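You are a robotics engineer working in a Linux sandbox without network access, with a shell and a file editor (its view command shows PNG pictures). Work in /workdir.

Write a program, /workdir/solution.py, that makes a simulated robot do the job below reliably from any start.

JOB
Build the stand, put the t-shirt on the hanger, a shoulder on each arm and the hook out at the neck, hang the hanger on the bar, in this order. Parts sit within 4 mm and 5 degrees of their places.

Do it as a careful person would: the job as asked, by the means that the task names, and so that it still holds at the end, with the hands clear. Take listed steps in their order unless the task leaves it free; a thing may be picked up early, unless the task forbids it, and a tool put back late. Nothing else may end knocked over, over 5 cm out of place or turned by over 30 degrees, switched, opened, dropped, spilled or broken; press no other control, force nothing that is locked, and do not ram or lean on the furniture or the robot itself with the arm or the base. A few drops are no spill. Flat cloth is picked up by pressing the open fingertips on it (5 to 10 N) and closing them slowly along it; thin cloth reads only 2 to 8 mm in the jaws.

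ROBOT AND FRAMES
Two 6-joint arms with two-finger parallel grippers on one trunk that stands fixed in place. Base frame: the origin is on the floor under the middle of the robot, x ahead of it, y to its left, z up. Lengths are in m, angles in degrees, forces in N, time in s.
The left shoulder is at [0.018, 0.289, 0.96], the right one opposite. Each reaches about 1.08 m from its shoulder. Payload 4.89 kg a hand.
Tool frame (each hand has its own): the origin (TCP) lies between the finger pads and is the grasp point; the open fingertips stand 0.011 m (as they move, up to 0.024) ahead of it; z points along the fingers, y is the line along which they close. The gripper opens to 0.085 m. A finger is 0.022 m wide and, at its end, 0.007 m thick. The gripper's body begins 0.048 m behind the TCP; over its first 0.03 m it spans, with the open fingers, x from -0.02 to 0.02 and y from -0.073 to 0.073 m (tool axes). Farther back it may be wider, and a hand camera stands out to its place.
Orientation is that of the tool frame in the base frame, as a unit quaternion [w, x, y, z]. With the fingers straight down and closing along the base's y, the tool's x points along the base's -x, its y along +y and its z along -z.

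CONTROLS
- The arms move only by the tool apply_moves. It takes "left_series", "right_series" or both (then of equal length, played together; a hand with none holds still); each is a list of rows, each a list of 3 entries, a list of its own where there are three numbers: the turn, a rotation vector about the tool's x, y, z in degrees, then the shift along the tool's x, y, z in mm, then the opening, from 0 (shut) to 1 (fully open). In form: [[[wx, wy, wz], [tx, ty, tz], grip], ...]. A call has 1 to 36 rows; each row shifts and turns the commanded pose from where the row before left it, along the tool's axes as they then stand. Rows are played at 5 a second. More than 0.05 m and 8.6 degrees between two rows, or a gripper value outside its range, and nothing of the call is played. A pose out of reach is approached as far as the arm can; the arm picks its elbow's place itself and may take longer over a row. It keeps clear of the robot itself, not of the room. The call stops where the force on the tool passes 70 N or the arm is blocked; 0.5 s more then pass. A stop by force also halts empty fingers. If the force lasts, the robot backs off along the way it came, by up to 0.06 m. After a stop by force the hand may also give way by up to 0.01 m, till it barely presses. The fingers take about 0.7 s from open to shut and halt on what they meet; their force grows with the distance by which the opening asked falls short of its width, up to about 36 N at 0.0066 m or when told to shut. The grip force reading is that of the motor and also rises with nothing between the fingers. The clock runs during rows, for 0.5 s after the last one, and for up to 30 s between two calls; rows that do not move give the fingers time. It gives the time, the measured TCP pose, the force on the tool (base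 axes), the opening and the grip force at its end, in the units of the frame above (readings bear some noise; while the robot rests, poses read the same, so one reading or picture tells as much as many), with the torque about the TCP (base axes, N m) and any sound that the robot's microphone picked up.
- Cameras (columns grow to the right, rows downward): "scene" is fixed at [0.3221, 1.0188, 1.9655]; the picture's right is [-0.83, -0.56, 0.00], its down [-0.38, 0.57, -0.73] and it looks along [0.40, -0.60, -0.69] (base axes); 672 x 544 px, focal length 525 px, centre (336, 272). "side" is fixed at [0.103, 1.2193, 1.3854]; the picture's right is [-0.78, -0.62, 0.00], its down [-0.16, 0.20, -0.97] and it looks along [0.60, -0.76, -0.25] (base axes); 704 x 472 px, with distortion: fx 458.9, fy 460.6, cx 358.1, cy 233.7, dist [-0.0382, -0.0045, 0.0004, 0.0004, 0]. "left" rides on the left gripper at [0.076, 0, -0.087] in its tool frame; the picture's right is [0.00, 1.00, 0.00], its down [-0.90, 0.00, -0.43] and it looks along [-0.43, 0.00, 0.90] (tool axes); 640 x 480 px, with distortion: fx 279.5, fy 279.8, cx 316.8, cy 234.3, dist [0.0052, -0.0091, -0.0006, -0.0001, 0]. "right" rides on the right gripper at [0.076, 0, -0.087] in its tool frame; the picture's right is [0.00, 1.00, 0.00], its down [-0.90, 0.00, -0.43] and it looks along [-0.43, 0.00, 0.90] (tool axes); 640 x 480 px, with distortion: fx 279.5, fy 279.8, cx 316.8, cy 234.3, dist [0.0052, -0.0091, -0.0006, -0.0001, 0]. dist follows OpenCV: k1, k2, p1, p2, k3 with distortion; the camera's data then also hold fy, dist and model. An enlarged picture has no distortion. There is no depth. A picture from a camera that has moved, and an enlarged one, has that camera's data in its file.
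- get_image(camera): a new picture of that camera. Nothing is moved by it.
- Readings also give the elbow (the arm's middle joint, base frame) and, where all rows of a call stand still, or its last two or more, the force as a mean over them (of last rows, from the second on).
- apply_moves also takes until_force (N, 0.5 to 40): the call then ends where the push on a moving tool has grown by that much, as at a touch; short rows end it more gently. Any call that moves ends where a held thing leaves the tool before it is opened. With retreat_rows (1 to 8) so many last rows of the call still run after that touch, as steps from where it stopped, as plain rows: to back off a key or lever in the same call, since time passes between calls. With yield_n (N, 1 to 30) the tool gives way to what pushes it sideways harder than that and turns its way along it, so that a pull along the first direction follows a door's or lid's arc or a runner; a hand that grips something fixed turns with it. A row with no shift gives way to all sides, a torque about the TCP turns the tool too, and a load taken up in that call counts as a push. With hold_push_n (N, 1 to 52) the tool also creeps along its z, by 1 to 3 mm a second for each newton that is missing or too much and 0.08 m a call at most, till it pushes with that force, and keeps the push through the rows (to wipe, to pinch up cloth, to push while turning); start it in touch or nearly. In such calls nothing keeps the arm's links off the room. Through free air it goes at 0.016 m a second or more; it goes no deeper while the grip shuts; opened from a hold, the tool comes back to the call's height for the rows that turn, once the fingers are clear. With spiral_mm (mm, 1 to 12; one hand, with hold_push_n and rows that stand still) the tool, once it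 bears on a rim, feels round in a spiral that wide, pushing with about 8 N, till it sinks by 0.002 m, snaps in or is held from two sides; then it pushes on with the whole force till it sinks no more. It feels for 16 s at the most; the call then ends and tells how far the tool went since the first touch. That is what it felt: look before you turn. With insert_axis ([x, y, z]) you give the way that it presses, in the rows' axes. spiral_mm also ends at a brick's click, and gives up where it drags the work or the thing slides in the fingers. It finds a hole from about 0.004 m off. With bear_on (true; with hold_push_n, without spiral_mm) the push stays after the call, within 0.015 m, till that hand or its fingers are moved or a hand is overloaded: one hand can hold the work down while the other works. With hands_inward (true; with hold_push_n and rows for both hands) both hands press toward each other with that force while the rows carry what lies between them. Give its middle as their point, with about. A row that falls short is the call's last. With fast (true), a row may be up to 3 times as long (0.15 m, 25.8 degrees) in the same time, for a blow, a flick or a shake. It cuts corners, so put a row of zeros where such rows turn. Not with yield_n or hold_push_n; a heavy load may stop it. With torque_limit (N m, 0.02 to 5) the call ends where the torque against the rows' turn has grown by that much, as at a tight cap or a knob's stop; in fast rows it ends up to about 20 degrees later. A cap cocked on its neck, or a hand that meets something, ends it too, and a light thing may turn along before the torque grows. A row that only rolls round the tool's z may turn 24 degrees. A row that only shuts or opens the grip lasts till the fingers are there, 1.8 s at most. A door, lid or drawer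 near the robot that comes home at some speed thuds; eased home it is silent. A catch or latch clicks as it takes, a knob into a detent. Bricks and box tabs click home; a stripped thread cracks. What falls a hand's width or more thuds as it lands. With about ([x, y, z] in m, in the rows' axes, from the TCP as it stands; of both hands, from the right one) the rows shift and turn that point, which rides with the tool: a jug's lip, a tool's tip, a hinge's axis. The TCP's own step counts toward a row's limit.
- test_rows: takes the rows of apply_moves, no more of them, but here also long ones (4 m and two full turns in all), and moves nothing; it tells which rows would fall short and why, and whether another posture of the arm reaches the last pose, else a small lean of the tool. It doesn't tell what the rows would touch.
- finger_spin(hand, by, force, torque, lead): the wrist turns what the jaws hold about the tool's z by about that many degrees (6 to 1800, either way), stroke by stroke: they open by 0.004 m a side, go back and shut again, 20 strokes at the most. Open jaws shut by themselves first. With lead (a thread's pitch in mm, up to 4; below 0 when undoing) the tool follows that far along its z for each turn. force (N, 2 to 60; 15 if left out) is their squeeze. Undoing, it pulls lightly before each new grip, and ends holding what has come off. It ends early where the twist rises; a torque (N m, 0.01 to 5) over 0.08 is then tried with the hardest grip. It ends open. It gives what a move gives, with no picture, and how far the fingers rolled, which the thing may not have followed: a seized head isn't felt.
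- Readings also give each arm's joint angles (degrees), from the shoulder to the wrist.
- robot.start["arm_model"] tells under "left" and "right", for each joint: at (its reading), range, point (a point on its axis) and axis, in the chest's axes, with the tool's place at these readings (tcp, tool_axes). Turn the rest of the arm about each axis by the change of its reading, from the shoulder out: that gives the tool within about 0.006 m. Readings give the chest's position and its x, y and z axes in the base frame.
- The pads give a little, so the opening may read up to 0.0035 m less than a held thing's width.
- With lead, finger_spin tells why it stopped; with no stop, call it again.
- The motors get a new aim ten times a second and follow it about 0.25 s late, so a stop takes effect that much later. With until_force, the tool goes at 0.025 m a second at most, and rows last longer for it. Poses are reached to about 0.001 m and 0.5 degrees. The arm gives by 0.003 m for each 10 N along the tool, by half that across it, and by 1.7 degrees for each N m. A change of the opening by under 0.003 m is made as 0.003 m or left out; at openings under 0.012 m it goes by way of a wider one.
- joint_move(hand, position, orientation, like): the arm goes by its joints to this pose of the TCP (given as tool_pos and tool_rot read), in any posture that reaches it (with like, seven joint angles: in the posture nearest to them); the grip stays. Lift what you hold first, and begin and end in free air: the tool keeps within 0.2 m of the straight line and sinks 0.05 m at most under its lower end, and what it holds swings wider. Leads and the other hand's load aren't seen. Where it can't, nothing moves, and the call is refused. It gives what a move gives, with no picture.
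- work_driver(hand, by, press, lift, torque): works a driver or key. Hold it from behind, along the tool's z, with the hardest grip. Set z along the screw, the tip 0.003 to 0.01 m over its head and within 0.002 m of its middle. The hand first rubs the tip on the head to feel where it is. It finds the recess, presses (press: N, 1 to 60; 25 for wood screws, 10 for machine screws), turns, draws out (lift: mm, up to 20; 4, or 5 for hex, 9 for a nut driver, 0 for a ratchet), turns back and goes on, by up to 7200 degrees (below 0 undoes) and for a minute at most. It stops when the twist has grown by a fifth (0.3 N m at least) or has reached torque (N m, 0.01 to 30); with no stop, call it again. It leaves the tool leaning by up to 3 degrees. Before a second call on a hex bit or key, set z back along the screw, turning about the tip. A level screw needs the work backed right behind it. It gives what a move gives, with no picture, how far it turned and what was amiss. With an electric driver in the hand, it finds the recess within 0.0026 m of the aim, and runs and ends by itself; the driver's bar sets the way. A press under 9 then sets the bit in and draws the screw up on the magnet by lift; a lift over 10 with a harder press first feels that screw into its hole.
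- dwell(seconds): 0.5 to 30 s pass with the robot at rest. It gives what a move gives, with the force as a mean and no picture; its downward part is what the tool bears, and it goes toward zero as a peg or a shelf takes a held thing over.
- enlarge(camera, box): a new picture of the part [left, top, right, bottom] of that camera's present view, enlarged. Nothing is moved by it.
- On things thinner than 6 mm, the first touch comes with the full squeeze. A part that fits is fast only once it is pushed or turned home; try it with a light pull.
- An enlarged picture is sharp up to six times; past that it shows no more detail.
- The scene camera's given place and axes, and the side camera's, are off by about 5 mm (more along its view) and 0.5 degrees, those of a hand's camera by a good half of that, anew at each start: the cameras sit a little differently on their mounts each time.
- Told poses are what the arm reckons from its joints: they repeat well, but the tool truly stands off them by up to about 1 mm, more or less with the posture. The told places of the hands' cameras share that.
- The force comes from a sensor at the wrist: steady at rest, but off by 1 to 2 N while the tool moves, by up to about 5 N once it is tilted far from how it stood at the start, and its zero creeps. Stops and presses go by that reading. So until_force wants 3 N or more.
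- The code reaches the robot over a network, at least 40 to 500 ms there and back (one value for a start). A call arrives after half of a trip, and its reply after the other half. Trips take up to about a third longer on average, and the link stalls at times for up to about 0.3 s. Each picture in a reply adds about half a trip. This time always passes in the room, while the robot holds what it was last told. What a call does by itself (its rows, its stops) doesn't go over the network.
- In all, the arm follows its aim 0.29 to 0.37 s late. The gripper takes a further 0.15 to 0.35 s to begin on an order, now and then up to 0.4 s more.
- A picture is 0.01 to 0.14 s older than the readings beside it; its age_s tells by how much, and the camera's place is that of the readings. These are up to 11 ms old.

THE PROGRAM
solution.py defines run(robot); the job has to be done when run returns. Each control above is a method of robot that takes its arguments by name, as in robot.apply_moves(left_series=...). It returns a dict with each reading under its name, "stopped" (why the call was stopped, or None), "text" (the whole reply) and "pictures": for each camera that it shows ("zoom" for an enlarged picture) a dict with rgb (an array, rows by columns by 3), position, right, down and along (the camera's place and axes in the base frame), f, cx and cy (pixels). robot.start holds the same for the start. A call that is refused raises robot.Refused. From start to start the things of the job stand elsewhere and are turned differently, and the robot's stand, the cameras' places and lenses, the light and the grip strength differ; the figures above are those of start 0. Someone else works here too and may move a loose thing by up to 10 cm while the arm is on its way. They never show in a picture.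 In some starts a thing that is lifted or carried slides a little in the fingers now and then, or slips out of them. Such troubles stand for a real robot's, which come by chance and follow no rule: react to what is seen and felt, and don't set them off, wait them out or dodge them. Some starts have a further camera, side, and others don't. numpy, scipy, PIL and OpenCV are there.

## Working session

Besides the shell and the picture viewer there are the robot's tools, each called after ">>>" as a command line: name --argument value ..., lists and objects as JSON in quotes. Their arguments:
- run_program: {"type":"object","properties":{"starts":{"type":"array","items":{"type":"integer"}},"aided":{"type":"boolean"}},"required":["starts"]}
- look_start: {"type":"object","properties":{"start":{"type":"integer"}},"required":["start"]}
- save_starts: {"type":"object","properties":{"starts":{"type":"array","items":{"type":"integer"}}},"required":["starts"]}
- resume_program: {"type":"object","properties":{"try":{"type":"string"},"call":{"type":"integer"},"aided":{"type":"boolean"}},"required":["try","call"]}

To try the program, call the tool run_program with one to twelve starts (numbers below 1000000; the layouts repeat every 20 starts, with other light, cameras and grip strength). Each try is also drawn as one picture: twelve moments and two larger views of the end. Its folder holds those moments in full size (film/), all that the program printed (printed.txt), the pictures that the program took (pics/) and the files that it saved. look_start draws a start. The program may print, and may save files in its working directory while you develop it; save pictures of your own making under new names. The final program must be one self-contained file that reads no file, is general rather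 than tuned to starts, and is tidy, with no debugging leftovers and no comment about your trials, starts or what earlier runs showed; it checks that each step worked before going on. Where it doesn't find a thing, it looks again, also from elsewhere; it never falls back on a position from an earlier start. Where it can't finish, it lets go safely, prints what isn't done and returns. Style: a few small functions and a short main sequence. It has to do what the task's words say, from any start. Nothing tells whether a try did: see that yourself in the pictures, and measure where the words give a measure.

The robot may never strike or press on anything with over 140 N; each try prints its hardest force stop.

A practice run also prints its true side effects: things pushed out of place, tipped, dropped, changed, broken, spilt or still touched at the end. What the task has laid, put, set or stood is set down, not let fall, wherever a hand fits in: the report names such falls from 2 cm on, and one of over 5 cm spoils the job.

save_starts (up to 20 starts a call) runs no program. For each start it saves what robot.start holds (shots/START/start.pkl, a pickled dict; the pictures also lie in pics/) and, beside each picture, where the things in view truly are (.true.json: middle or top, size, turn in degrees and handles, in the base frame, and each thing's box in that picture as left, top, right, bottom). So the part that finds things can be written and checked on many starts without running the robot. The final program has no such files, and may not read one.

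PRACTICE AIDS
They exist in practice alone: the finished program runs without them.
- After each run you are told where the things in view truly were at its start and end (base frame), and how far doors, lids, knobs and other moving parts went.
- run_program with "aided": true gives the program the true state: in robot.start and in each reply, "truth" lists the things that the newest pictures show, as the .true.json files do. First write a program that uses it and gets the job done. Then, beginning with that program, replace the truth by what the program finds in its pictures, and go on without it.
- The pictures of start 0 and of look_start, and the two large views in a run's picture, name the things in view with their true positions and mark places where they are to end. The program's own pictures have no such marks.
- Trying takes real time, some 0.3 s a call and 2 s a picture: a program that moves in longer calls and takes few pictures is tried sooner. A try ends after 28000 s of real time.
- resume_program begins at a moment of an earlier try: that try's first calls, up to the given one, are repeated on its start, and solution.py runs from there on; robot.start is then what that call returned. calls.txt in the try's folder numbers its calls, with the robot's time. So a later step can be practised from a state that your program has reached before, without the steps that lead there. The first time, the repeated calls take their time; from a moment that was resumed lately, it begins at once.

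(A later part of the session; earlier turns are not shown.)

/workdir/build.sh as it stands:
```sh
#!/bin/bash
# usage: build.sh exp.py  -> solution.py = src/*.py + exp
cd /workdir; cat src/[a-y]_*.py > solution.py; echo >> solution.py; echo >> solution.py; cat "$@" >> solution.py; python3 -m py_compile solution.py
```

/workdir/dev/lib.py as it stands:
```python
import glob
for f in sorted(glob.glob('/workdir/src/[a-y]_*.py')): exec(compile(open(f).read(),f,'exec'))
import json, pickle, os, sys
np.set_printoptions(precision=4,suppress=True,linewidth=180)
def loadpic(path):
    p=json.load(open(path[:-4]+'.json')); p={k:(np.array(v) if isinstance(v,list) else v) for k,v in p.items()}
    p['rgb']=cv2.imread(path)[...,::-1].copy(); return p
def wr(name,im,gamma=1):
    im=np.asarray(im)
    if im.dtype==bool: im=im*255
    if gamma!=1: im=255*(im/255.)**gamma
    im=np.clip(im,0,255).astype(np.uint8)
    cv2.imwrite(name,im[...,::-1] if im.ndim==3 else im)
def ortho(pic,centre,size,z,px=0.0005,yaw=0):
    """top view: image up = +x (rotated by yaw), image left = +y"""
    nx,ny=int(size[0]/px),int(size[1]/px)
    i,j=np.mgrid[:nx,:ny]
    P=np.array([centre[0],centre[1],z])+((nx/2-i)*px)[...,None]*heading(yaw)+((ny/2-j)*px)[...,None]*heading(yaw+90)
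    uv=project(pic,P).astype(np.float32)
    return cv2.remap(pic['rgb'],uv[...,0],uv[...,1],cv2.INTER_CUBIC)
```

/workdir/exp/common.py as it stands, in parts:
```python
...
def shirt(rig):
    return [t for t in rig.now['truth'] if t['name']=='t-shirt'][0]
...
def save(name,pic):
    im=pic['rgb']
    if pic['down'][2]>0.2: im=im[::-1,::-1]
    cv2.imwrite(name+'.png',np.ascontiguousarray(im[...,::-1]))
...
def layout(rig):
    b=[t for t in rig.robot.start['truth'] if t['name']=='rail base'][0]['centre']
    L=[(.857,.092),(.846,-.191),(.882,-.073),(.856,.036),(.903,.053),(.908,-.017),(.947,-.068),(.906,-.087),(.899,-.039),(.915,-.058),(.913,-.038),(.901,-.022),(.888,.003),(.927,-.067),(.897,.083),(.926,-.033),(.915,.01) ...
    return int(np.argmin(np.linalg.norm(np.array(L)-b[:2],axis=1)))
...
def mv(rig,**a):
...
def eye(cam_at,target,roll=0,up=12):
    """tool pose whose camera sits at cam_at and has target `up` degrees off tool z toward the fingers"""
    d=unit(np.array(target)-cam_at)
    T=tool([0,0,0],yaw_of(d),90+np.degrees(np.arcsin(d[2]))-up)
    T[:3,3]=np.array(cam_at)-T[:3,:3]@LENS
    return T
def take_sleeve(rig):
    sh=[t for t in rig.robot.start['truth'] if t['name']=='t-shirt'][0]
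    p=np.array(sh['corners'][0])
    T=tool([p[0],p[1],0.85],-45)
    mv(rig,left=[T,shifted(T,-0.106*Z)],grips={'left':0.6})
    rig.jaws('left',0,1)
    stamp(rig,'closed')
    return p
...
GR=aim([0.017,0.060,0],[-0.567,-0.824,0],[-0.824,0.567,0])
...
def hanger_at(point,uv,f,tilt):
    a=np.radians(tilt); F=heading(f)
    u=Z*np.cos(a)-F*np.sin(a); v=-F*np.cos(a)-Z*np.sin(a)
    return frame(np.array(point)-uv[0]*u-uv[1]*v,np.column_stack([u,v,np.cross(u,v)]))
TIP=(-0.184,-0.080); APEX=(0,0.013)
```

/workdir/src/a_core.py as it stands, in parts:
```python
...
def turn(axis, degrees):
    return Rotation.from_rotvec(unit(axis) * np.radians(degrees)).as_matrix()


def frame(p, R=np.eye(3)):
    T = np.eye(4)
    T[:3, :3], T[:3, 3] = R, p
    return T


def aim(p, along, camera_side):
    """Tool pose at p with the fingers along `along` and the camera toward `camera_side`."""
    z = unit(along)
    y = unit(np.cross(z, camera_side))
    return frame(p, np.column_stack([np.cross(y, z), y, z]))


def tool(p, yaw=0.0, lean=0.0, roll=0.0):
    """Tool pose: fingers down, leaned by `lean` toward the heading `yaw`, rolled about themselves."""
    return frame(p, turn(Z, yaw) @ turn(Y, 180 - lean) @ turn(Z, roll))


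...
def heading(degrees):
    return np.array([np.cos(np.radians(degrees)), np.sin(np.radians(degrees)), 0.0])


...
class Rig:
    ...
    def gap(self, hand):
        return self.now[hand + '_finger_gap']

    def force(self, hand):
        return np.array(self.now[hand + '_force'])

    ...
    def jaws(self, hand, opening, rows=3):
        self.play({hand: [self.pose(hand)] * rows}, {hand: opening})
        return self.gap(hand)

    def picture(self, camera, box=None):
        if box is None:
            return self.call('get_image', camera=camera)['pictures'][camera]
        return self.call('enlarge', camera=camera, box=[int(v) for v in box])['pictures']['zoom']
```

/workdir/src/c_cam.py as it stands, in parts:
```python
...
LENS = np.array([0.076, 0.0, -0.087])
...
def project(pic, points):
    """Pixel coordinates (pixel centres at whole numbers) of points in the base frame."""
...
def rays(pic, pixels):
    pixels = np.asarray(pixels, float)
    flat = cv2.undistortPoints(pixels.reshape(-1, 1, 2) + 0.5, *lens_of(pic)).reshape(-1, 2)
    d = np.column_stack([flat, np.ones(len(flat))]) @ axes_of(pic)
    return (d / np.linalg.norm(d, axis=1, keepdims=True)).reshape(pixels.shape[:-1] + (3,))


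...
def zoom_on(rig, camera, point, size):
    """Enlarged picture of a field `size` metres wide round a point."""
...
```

View /tmp/m1.png

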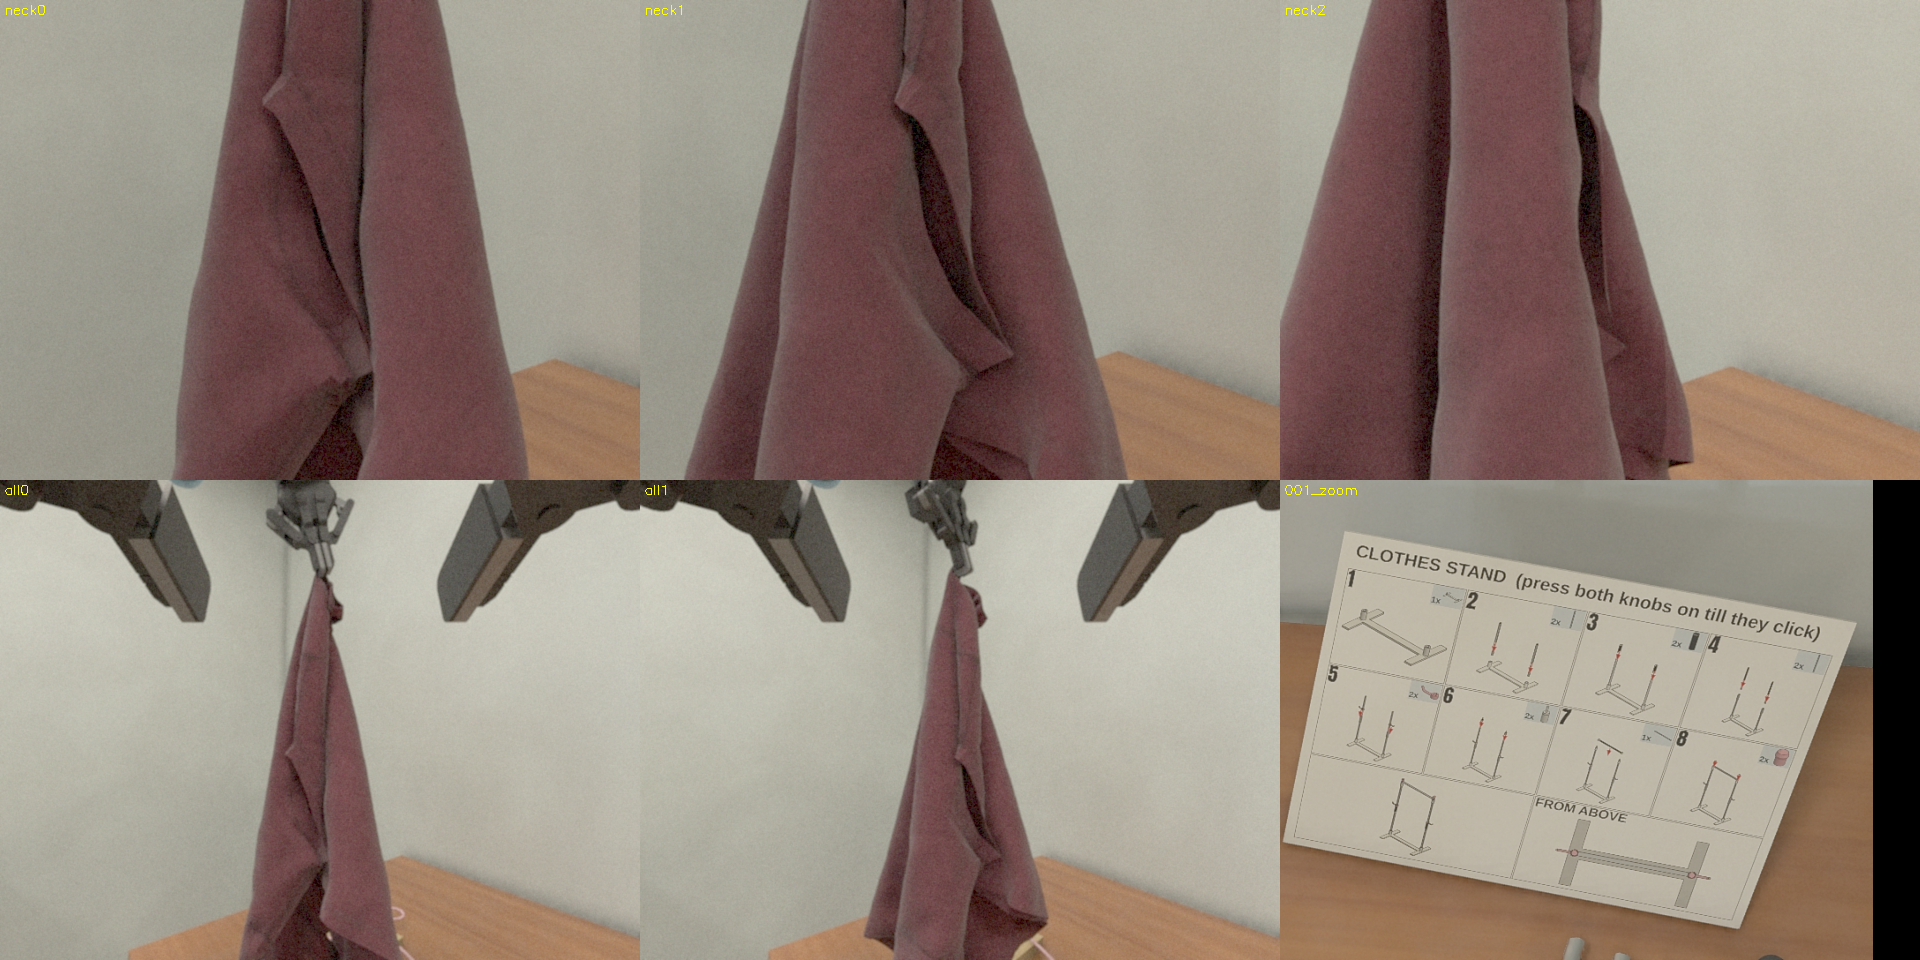

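```bash
cd /workdir/runs; python3 - <<'E'
import cv2,numpy as np
rows=[]
for s in (11,18,13):
    r=[]
    for n in 'abcd':
        im=cv2.imread(f'010_start{s}/{n}.png')[240:480,240:400]
        r.append(cv2.resize(im,None,fx=1.6,fy=1.6,interpolation=cv2.INTER_CUBIC))
    for n in ('cs','ds'):
        im=cv2.imread(f'010_start{s}/{n}.png'); h,w=im.shape[:2]
        im=im[h//2-130:h//2+130,w//2-130:w//2+130]
        r.append(cv2.resize(im,(384,384),interpolation=cv2.INTER_CUBIC))
    rows.append(np.hstack(r))
im=np.vstack(rows); cv2.imwrite('/tmp/m1.png',(255*(im/255.)**0.55).astype(np.uint8))
E
```

```text
(no output)
```

View /tmp/m1.png

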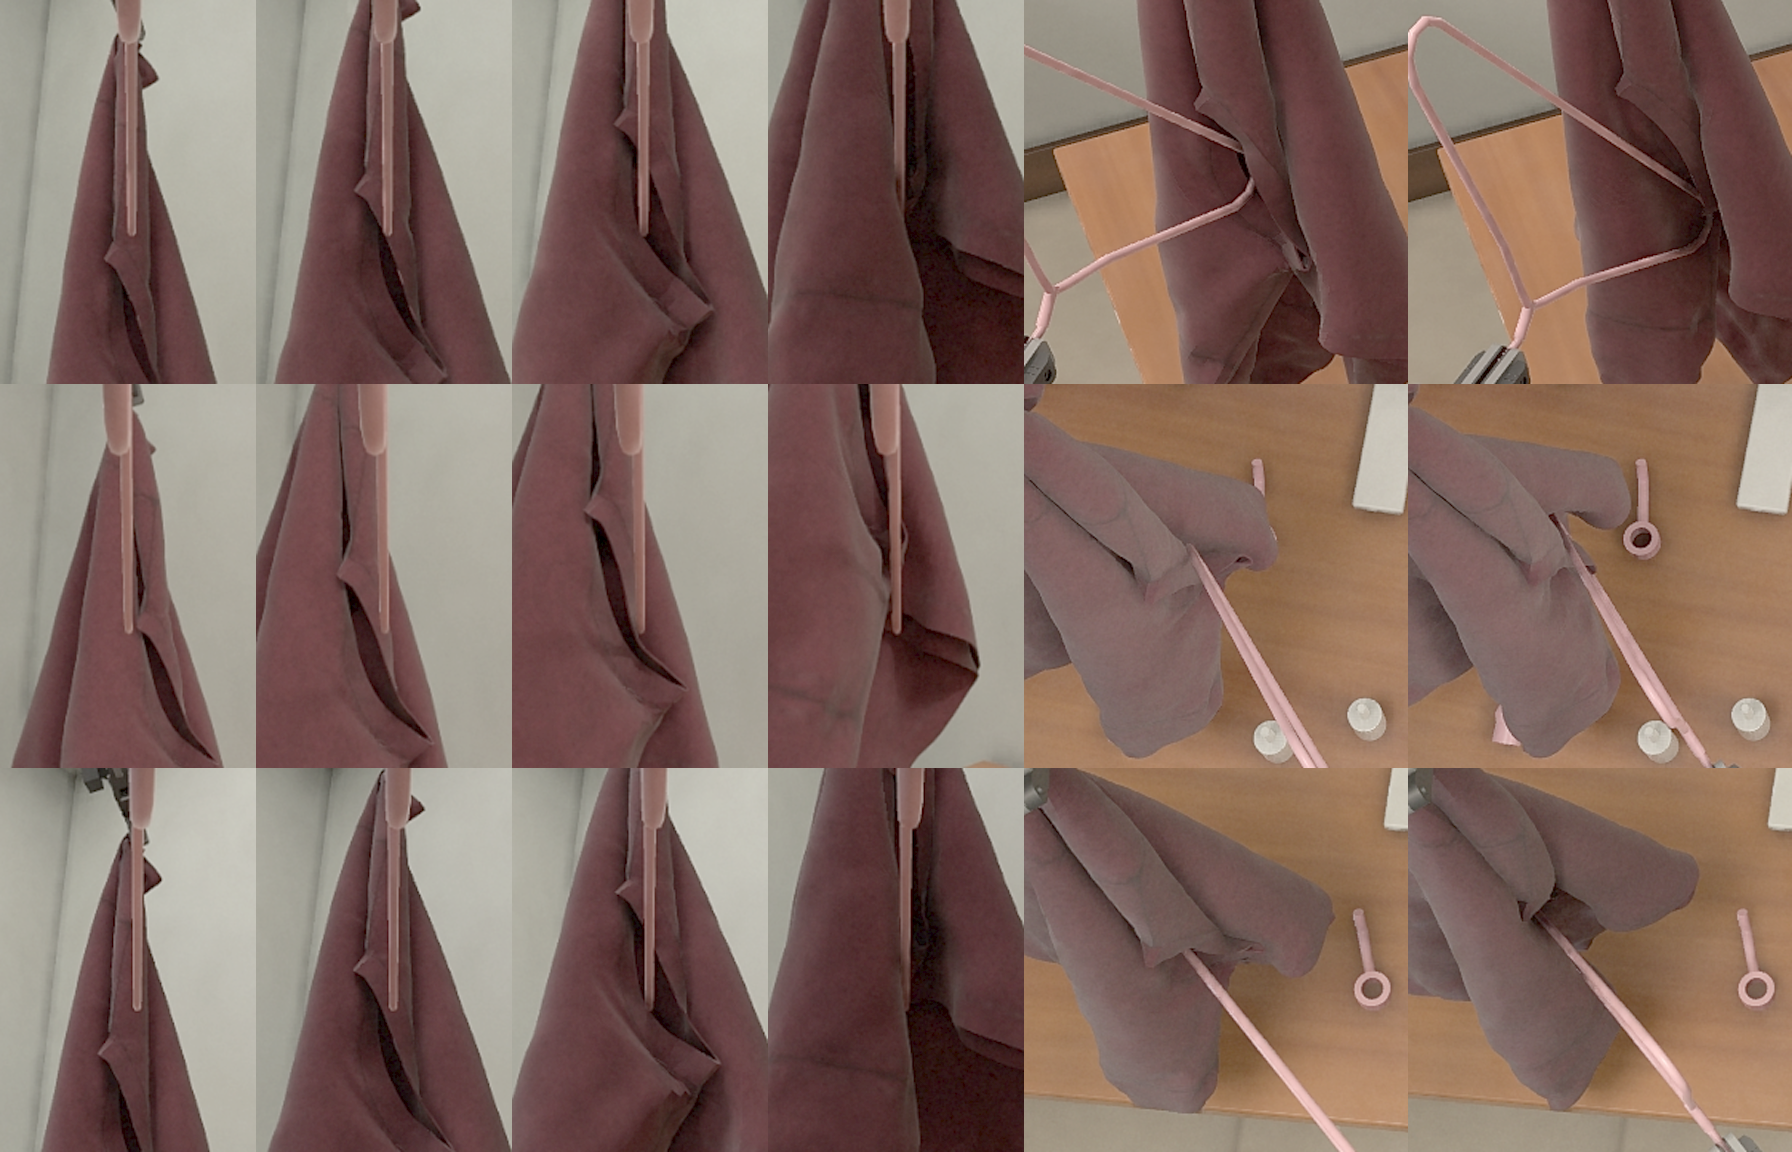

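```bash
cd /workdir; python3 - <<'E'
exec(open('dev/lib.py').read())
for n in range(20):
    s=pickle.load(open(f'shots/{n}/start.pkl','rb'))
    p=s['pictures']
    print(n,' | '.join(f"{k} {np.round(p[k]['position'],2)} {np.round(p[k]['along'],2)} f{p[k]['f']:.0f}" for k in ('scene','side') if k in p))
E
cat runs/010_start11/calls.txt | head -20 | cut -c1-200
```

```text
0 scene [0.32 1.02 1.97] [ 0.4  -0.6  -0.69] f525 | side [0.1  1.22 1.39] [ 0.6  -0.76 -0.25] f459
1 scene [-0.07 -1.19  2.13] [ 0.52  0.54 -0.66] f640 | side [0.12 0.96 1.48] [ 0.59 -0.74 -0.32] f452
2 scene [0.29 0.99 1.78] [ 0.47 -0.7  -0.53] f540 | side [0.67 1.24 1.35] [ 0.13 -0.95 -0.28] f403
3 scene [0.18 0.85 2.04] [ 0.49 -0.51 -0.71] f577 | side [-0.15 -0.87  1.34] [ 0.74  0.63 -0.23] f446
4 scene [0.51 0.85 2.17] [ 0.28 -0.48 -0.83] f553 | side [-0.18 -0.75  1.5 ] [ 0.75  0.56 -0.35] f432
5 scene [ 0.36 -0.07  2.33] [ 0.33  0.06 -0.94] f628 | side [-0.19 -1.65  1.68] [ 0.52  0.8  -0.32] f616
6 scene [ 0.4  -0.17  2.3 ] [ 0.31  0.12 -0.94] f621 | side [0.66 1.22 1.33] [ 0.11 -0.96 -0.27] f390
7 scene [0.39 1.01 2.28] [ 0.32 -0.59 -0.74] f706 | side [0.1  0.89 1.63] [ 0.58 -0.69 -0.44] f450
8 scene [0.52 0.3  2.34] [ 0.18 -0.13 -0.97] f566 | side [0.54 1.25 1.33] [ 0.26 -0.93 -0.25] f416
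9 scene [0.37 1.01 1.79] [ 0.42 -0.72 -0.55] f534 | side [-0.   -0.96  1.59] [ 0.64  0.62 -0.45] f401
10 scene [ 0.41 -0.42  2.33] [ 0.25  0.23 -0.94] f616 | side [0.09 1.07 1.37] [ 0.62 -0.75 -0.23] f474
11 scene [ 0.46 -0.84  1.95] [ 0.28  0.59 -0.76] f436 | side [-0.12 -0.77  1.46] [ 0.77  0.52 -0.37] f387
12 scene [ 0.33 -0.18  2.34] [ 0.34  0.09 -0.94] f692 | side [-0.07 -1.29  1.68] [ 0.54  0.74 -0.41] f508
13 scene [ 0.3  -0.06  2.31] [ 0.36  0.03 -0.93] f641 | side [0.27 1.02 1.65] [ 0.47 -0.76 -0.45] f448
14 scene [0.33 1.05 1.92] [ 0.43 -0.63 -0.65] f528 | side [0.03 1.57 1.44] [ 0.54 -0.81 -0.22] f593
15 scene [0.3  0.87 1.92] [ 0.45 -0.61 -0.65] f522 | side [-0.09 -0.88  1.46] [ 0.7   0.61 -0.37] f390
16 scene [ 0.36 -0.6   2.19] [ 0.33  0.37 -0.87] f526 | side [-0.12 -0.82  1.57] [ 0.69  0.59 -0.42] f413
17 scene [0.35 0.86 2.05] [ 0.4  -0.54 -0.74] f523 | side [0.29 1.18 1.53] [ 0.51 -0.78 -0.36] f443
18 scene [ 0.38 -0.09  2.32] [ 0.32  0.06 -0.94] f652 | side [-0.16 -1.2   1.61] [ 0.6   0.71 -0.37] f501
19 scene [0.17 1.09 2.11] [ 0.46 -0.63 -0.63] f693 | side [0.53 1.1  1.61] [ 0.25 -0.85 -0.46] f396
1 4.4 s apply_moves
2 5.8 s apply_moves
3 7.5 s apply_moves
4 9.9 s apply_moves
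5 14.3 s apply_moves
6 16.1 s apply_moves
7 16.4 s get_image
8 18.4 s apply_moves
9 20.0 s apply_moves
10 21.5 s apply_moves
11 21.9 s get_image
12 25.1 s apply_moves
13 27.6 s apply_moves
14 29.7 s apply_moves
15 37.1 s apply_moves
16 37.4 s get_image
17 37.8 s enlarge
18 38.2 s get_image
19 40.0 s apply_moves
20 40.2 s get_image
```

```bash
cd /workdir/runs; python3 - <<'E'
import cv2,numpy as np
a=cv2.imread('010_start11/b.png'); s=cv2.imread('010_start11/bs.png'); t=cv2.imread('010_start13/bs.png'); u=cv2.imread('010_start13/b.png')
print(a.shape,s.shape,t.shape)
def crop(im,x0,y0,n=200,k=3.5):
    c=cv2.resize(im[y0:y0+n,x0:x0+n],None,fx=k,fy=k,interpolation=cv2.INTER_CUBIC)
    c=(255*(c/255.)**0.55).astype(np.uint8)
    for v in range(0,n,20):
        cv2.putText(c,str(x0+v),(int(v*k),12),0,0.4,(0,255,255),1); cv2.putText(c,str(y0+v),(0,int(v*k)+4),0,0.4,(0,255,0),1)
        for w in range(0,n,20): cv2.circle(c,(int(v*k),int(w*k)),1,(255,255,255),-1)
    return c
cv2.imwrite('/tmp/m1.png',np.hstack([crop(a,240,280),crop(s,240,180)]))
E
```

```text
(480, 640, 3) (544, 672, 3) (544, 672, 3)
```

View /tmp/m1.png

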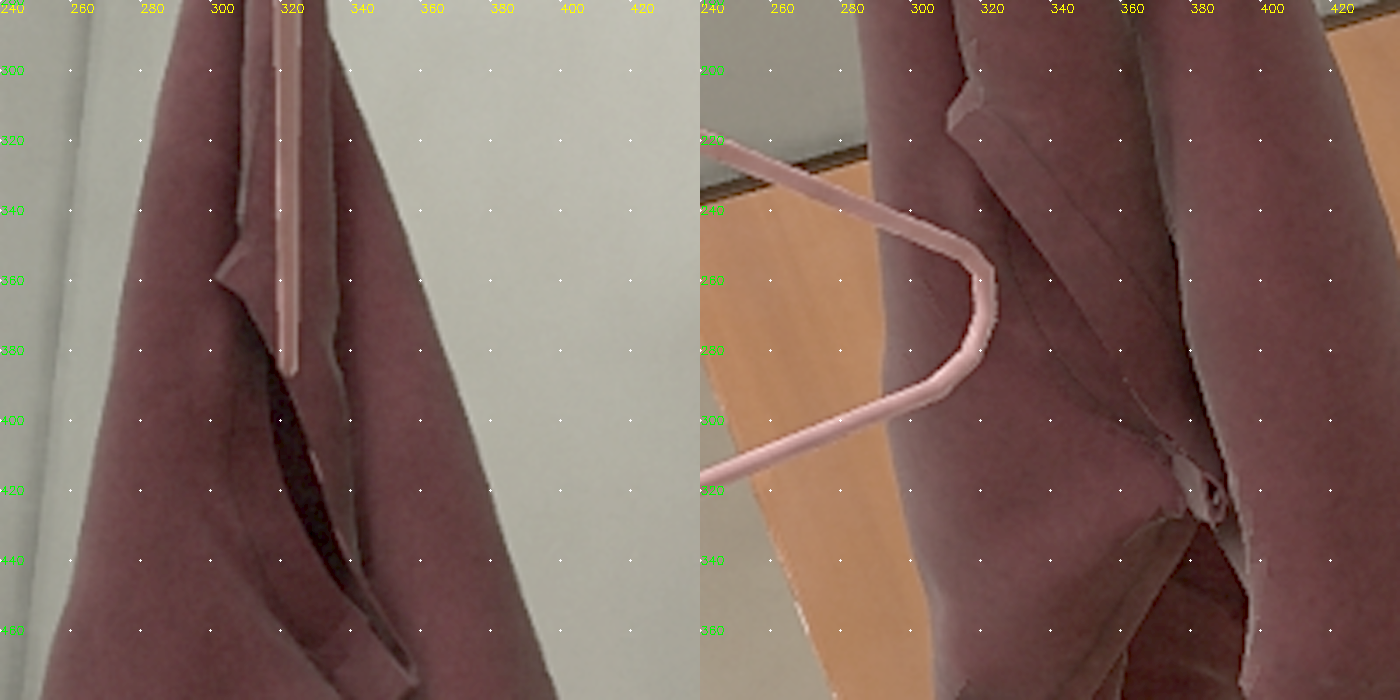

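```bash
cd /workdir; cat > /tmp/t.py <<'E'
exec(open('dev/lib.py').read()); exec(open('exp/common.py').read())
s=pickle.load(open('shots/11/start.pkl','rb'))
F=heading(45); N=np.array([0.589,0.196,1.08])+0.002*heading(135)+0.01*Z
T=hanger_at(N-0.03*F+0.01*Z,TIP,45,40)@GR
R=T[:3,:3]; pic=dict(s['pictures']['right']); pic.update(position=T[:3,3]+R@LENS,right=R@Y,down=R@[-0.903,0,-0.43],along=R@[-0.43,0,0.903])
sc=s['pictures']['scene']; C=np.array([0.63,0.24,1.40]); N0=C+[0,0,-0.31]-0.04*F
full=np.array([672,544]); half=full/2*np.clip(0.6*sc['f']/np.linalg.norm(N0-sc['position'])/full[0],1/6,1); mid=np.clip(project(sc,N0),half,full-half); box=np.round(np.r_[mid-half,mid+half])
def ray_s(p): return rays(sc,box[:2]+(np.array(p)+.5)/full*(box[2:]-box[:2])-.5)
def ray_r(p): return rays(pic,np.array([639,479])-p)
tip=N-0.03*F+0.01*Z
print('tip',tip,np.array([639,479])-project(pic,tip),(project(sc,tip)+.5-box[:2])/(box[2:]-box[:2])*full-.5)
def tri(a,b):
    A=np.column_stack([ray_r(a),-ray_s(b)]); t=np.linalg.lstsq(A,sc['position']-pic['position'],rcond=None)[0]
    p=pic['position']+t[0]*ray_r(a); q=sc['position']+t[1]*ray_s(b); return p,np.linalg.norm(p-q)
Nn=np.array([0.592,0.193,1.08])
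for n,a,b in [('tip',(323,386),(322,268)),('up',(302,359),(311,216)),('low',(359,475),(389,328)),('mid',(327,405),(345,265)),('sh',(309,350),(318,205))]:
    p,e=tri(a,b); d=p-Nn; print(n,p,e,'fwd,left,up',np.array([d@F,d@heading(135),d[2]]))
E
python3 /tmp/t.py
```

```text
tip [0.5664 0.1762 1.1   ] [322.7075 389.9487] [306.1536 300.3527]
tip [0.5902 0.1996 1.106 ] 0.0028746037019086296 fwd,left,up [0.0034 0.0059 0.026 ]
up [0.5909 0.2377 1.1385] 0.00471364624706346 fwd,left,up [0.0308 0.0324 0.0585]
low [0.6348 0.1909 1.0244] 0.0061125715283233024 fwd,left,up [ 0.0288 -0.0317 -0.0556]
mid [0.6126 0.2153 1.0882] 0.0041835941602624506 fwd,left,up [0.0304 0.0012 0.0082]
sh [0.5987 0.2336 1.1498] 0.003936681620477633 fwd,left,up [0.0335 0.0239 0.0698]
```

```bash
cd /workdir; cat > exp/sh7.py <<'E'
def run(robot):
    rig=Rig(robot)
    n=layout(rig)
    kind={16:'stretch',18:'stretch',15:'ridge',13:'edge',11:'edge2',14:'spread',0:'ear'}[n]
    log=open('log.txt','w')
    def note(m):
        s=shirt(rig); log.write(f"t={rig.now['clock']} {m} gaps {rig.gap('left')} {rig.gap('right')} F {rig.force('left')} {rig.force('right')} neck {s['neck']} own {s['own_corners']}\n"); log.flush()
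    C=np.array([0.63,0.24,1.40]); f=45; F=heading(f); L=heading(f+90); roll=-158
    def hand(p,r=0): 
        T=aim(p,F,-Z); return frame(p,turn(F,r)@T[:3,:3])
    N=np.array([0.59,0.195,1.08])
    mv(rig,left=tool([0.6,0.45,1.05],-45),right=[tool([0.45,-0.05,1.2],45,45),hand(N-0.15*F)])
    p=take_sleeve(rig)
    mv(rig,left=[tool([p[0],p[1],1.0],-45),tool(C+[0,0.12,0],-20,15,roll/2),tool(C,-20,15,roll)],rest=4)
    save('a',rig.picture('right')); note('a')
    N=np.array(shirt(rig)['neck'])
    g,r,op={'stretch':((0.01,0.04,-0.12),0,1.0),'ridge':((0.02,0.015,0.08),0,0.5),'ear':((0.008,0.03,0.06),0,0.6),
            'edge':((0.02,-0.016,0.012),-25,0.35),'edge2':((0.012,-0.008,0.025),-25,0.3),'spread':((0.035,0.0,0.0),-25,0)}[kind]
    G=N+g[0]*F+g[1]*L+g[2]*Z
    mv(rig,right=hand(G-0.06*F,r),grips={'right':op})
    save('b',rig.picture('right'))
    mv(rig,right=hand(G,r),step=0.015)
    save('c',rig.picture('right'))
    rig.jaws('right',1 if kind=='spread' else 0,1)
    save('d',rig.picture('right')); save('ds',zoom_on(rig,'scene',N,0.45)); note('grasp')
    if kind=='stretch':
        A=np.array([0.66,0.26,1.3])
        TL=tool(A,-45,40,-60)
        def TR(d): return tool(A-d*Y,45,70,0)
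        mv(rig,left=TL,right=TR(0.36),rest=2)
        for k,d in enumerate(np.arange(0.38,0.75,0.025)):
            mv(rig,right=TR(d),step=0.0125,rest=2)
            save(f's{k}',zoom_on(rig,'scene',A-0.3*Y,0.7)); 
            if k%2==0: save(f't{k}',zoom_on(rig,'side',A-0.3*Y-0.1*Z,0.8))
            note(f'd {d:.3f}')
            if min(rig.gap('left'),rig.gap('right'))<0.0007 or abs(rig.force('left')[1])>32: break
        return
    rig.jaws('left',0.6,1)
    C2=np.array([0.62,0.05,1.36])
    view=eye(np.array([0.42,0.28,1.27]),C2-0.1*Z)
    mv(rig,left=tool(C+[0,0.15,0.0],-20,15,-80))
    mv(rig,left=[tool([0.55,0.42,1.38],-40,30,0),view])
    if kind=='spread':
        mv(rig,right=tool(C2,45,100),rest=2)
        save('v0',zoom_on(rig,'left',C2-0.08*Z,0.4)); save('v1',rig.picture('right')); save('v2',zoom_on(rig,'scene',C2-0.1*Z,0.5)); note('v'); return
    for k,ro in enumerate((0,70,-70,-140)):
        mv(rig,right=tool(C2,30,20,ro),rest=2)
        save(f'v{k}',zoom_on(rig,'left',C2-0.1*Z,0.4)); note(f'v{k}')
E
./build.sh exp/common.py exp/sh7.py; python3 dev/fake.py 16 18 15 13 11 14 0
```

```text
16 
left_tool_pos: [0.3382, 0.1909, 1.4191]
left_tool_rot: [0.0, 0.0, 1.0, 0.0]
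left_force: [0.0, 0.0, 0.0]
left_torque: [0.0, 0.0, 0.0]
left_finger_gap: 0.0853
left_grip_force: 0.1
left_joint angles: [17.7, -5.6, 0.0, 50.3, 44.8, 90.0, 17.6]
left_elbow: [0.0181, 0.4261, 1.3828]
right_tool_po

18 
left_tool_pos: [0.3522, 0.1625, 1.4203]
left_tool_rot: [0.001, 0.0, 1.0, 0.0]
left_force: [0.0, 0.0, 0.0]
left_torque: [0.0, 0.0, 0.0]
left_finger_gap: 0.0852
left_grip_force: 0.0
left_joint angles: [21.3, -1.5, 0.0, 46.5, 45.0, 90.1, 21.3]
left_elbow: [0.0469, 0.418, 1.3851]
right_tool_p

15 
left_tool_pos: [0.3572, 0.1517, 1.4203]
left_tool_rot: [0.0, 0.0, 1.0, 0.0]
left_force: [0.0, 0.0, 0.0]
left_torque: [0.0, 0.0, 0.0]
left_finger_gap: 0.0852
left_grip_force: 0.1
left_joint angles: [22.5, 0.0, 0.0, 45.0, 45.0, 90.0, 22.6]
left_elbow: [0.0569, 0.4129, 1.385]
right_tool_pos:

13 
left_tool_pos: [0.3532, 0.161, 1.4192]
left_tool_rot: [0.0, 0.0, 1.0, 0.0]
left_force: [0.0, 0.0, 0.0]
left_torque: [0.0, 0.0, 0.0]
left_finger_gap: 0.0853
left_grip_force: 0.1
left_joint angles: [21.4, -1.4, 0.0, 46.5, 45.2, 90.0, 21.4]
left_elbow: [0.048, 0.417, 1.3851]
right_tool_pos: 

11 
left_tool_pos: [0.3292, 0.2039, 1.4197]
left_tool_rot: [0.001, 0.0, 1.0, -0.001]
left_force: [0.0, 0.0, 0.0]
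left_torque: [0.0, 0.0, 0.0]
left_finger_gap: 0.0851
left_grip_force: 0.1
left_joint angles: [15.8, -7.7, 0.0, 52.1, 44.5, 89.9, 15.8]
left_elbow: [0.0029, 0.4291, 1.381]
right_too

14 
left_tool_pos: [0.3464, 0.1747, 1.4194]
left_tool_rot: [0.0, -0.001, 1.0, -0.001]
left_force: [0.0, 0.0, 0.0]
left_torque: [0.0, 0.0, 0.0]
left_finger_gap: 0.0851
left_grip_force: 0.0
left_joint angles: [19.7, -3.4, 0.0, 48.4, 45.1, 89.9, 19.8]
left_elbow: [0.034, 0.422, 1.3841]
right_too

0 
left_tool_pos: [0.3381, 0.1904, 1.4191]
left_tool_rot: [0.0, 0.0, 1.0, 0.0]
left_force: [0.0, 0.0, 0.0]
left_torque: [0.0, 0.0, 0.0]
left_finger_gap: 0.0851
left_grip_force: 0.1
left_joint angles: [17.7, -5.6, 0.0, 50.3, 44.8, 90.0, 17.7]
left_elbow: [0.0191, 0.4259, 1.3829]
right_tool_po
```

```bash
cd /workdir; sed -i 's/print(n,buf.getvalue()\[-300:\]); print(.*/print(n,buf.getvalue()[-200:]); tb=traceback.extract_tb(e.__traceback__); print(" > ".join(f"{f.name}:{f.lineno}" for f in tb[1:]), repr(e)[:200])/' dev/fake.py; python3 dev/fake.py 16 15 14; grep -n "mv(rig" solution.py | tail -14 | cut -c1-120
```

```text
16 
run:357 > mv:300 Failed('right short by 0.18669270680172212 clock: 0.0\nleft_tool_pos: [0.3382, 0.1909, 1.4191]\nleft_tool_rot: [0.0, 0.0, 1.0, 0.0]\nleft_force: [0.0, 0.0, 0.0]\nleft_torque: [0.0, 0.0, 0.0]\nleft_fin
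15 
run:357 > mv:300 Failed('right short by 0.18669270680172156 clock: 0.0\nleft_tool_pos: [0.3572, 0.1517, 1.4203]\nleft_tool_rot: [0.0, 0.0, 1.0, 0.0]\nleft_force: [0.0, 0.0, 0.0]\nleft_torque: [0.0, 0.0, 0.0]\nleft_fin
14 
run:357 > mv:300 Failed('right short by 0.18669270680172215 clock: 0.0\nleft_tool_pos: [0.3464, 0.1747, 1.4194]\nleft_tool_rot: [0.0, -0.001, 1.0, -0.001]\nleft_force: [0.0, 0.0, 0.0]\nleft_torque: [0.0, 0.0, 0.0]\nle
330:    mv(rig,left=[shifted(T,0.05*Z),shifted(T,[-0.15,-0.05,0.25])])
334:    mv(rig,left=H2@GL,right=back,grips={'right':0.5})
335:    mv(rig,right=TR,step=0.02)
339:    mv(rig,left=shifted(rig.pose('left'),-0.1*rig.pose('left')[:3,2]))
357:    mv(rig,left=tool([0.6,0.45,1.05],-45),right=[tool([0.45,-0.05,1.2],45,45),hand(N-0.15*F)])
359:    mv(rig,left=[tool([p[0],p[1],1.0],-45),tool(C+[0,0.12,0],-20,15,roll/2),tool(C,-20,15,roll)],rest=4)
365:    mv(rig,right=hand(G-0.06*F,r),grips={'right':op})
367:    mv(rig,right=hand(G,r),step=0.015)
375:        mv(rig,left=TL,right=TR(0.36),rest=2)
377:            mv(rig,right=TR(d),step=0.0125,rest=2)
386:    mv(rig,left=tool(C+[0,0.15,0.0],-20,15,-80))
387:    mv(rig,left=[tool([0.55,0.42,1.38],-40,30,0),view])
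389:        mv(rig,right=tool(C2,45,100),rest=2)
392:        mv(rig,right=tool(C2,30,20,ro),rest=2)
```

```bash
cd /workdir; sed -i 's/right=\[tool(\[0.45,-0.05,1.2\],45,45),hand(N-0.15\*F)\])/right=hand(N-0.15*F))/' exp/sh7.py; ./build.sh exp/common.py exp/sh7.py; python3 dev/fake.py 16 15 14 13 11 0
```

```text
16 ok 46.5
15 ok 38.8
14 ok 28.1
13 ok 39.0
11 ok 38.6
0 ok 38.8
```

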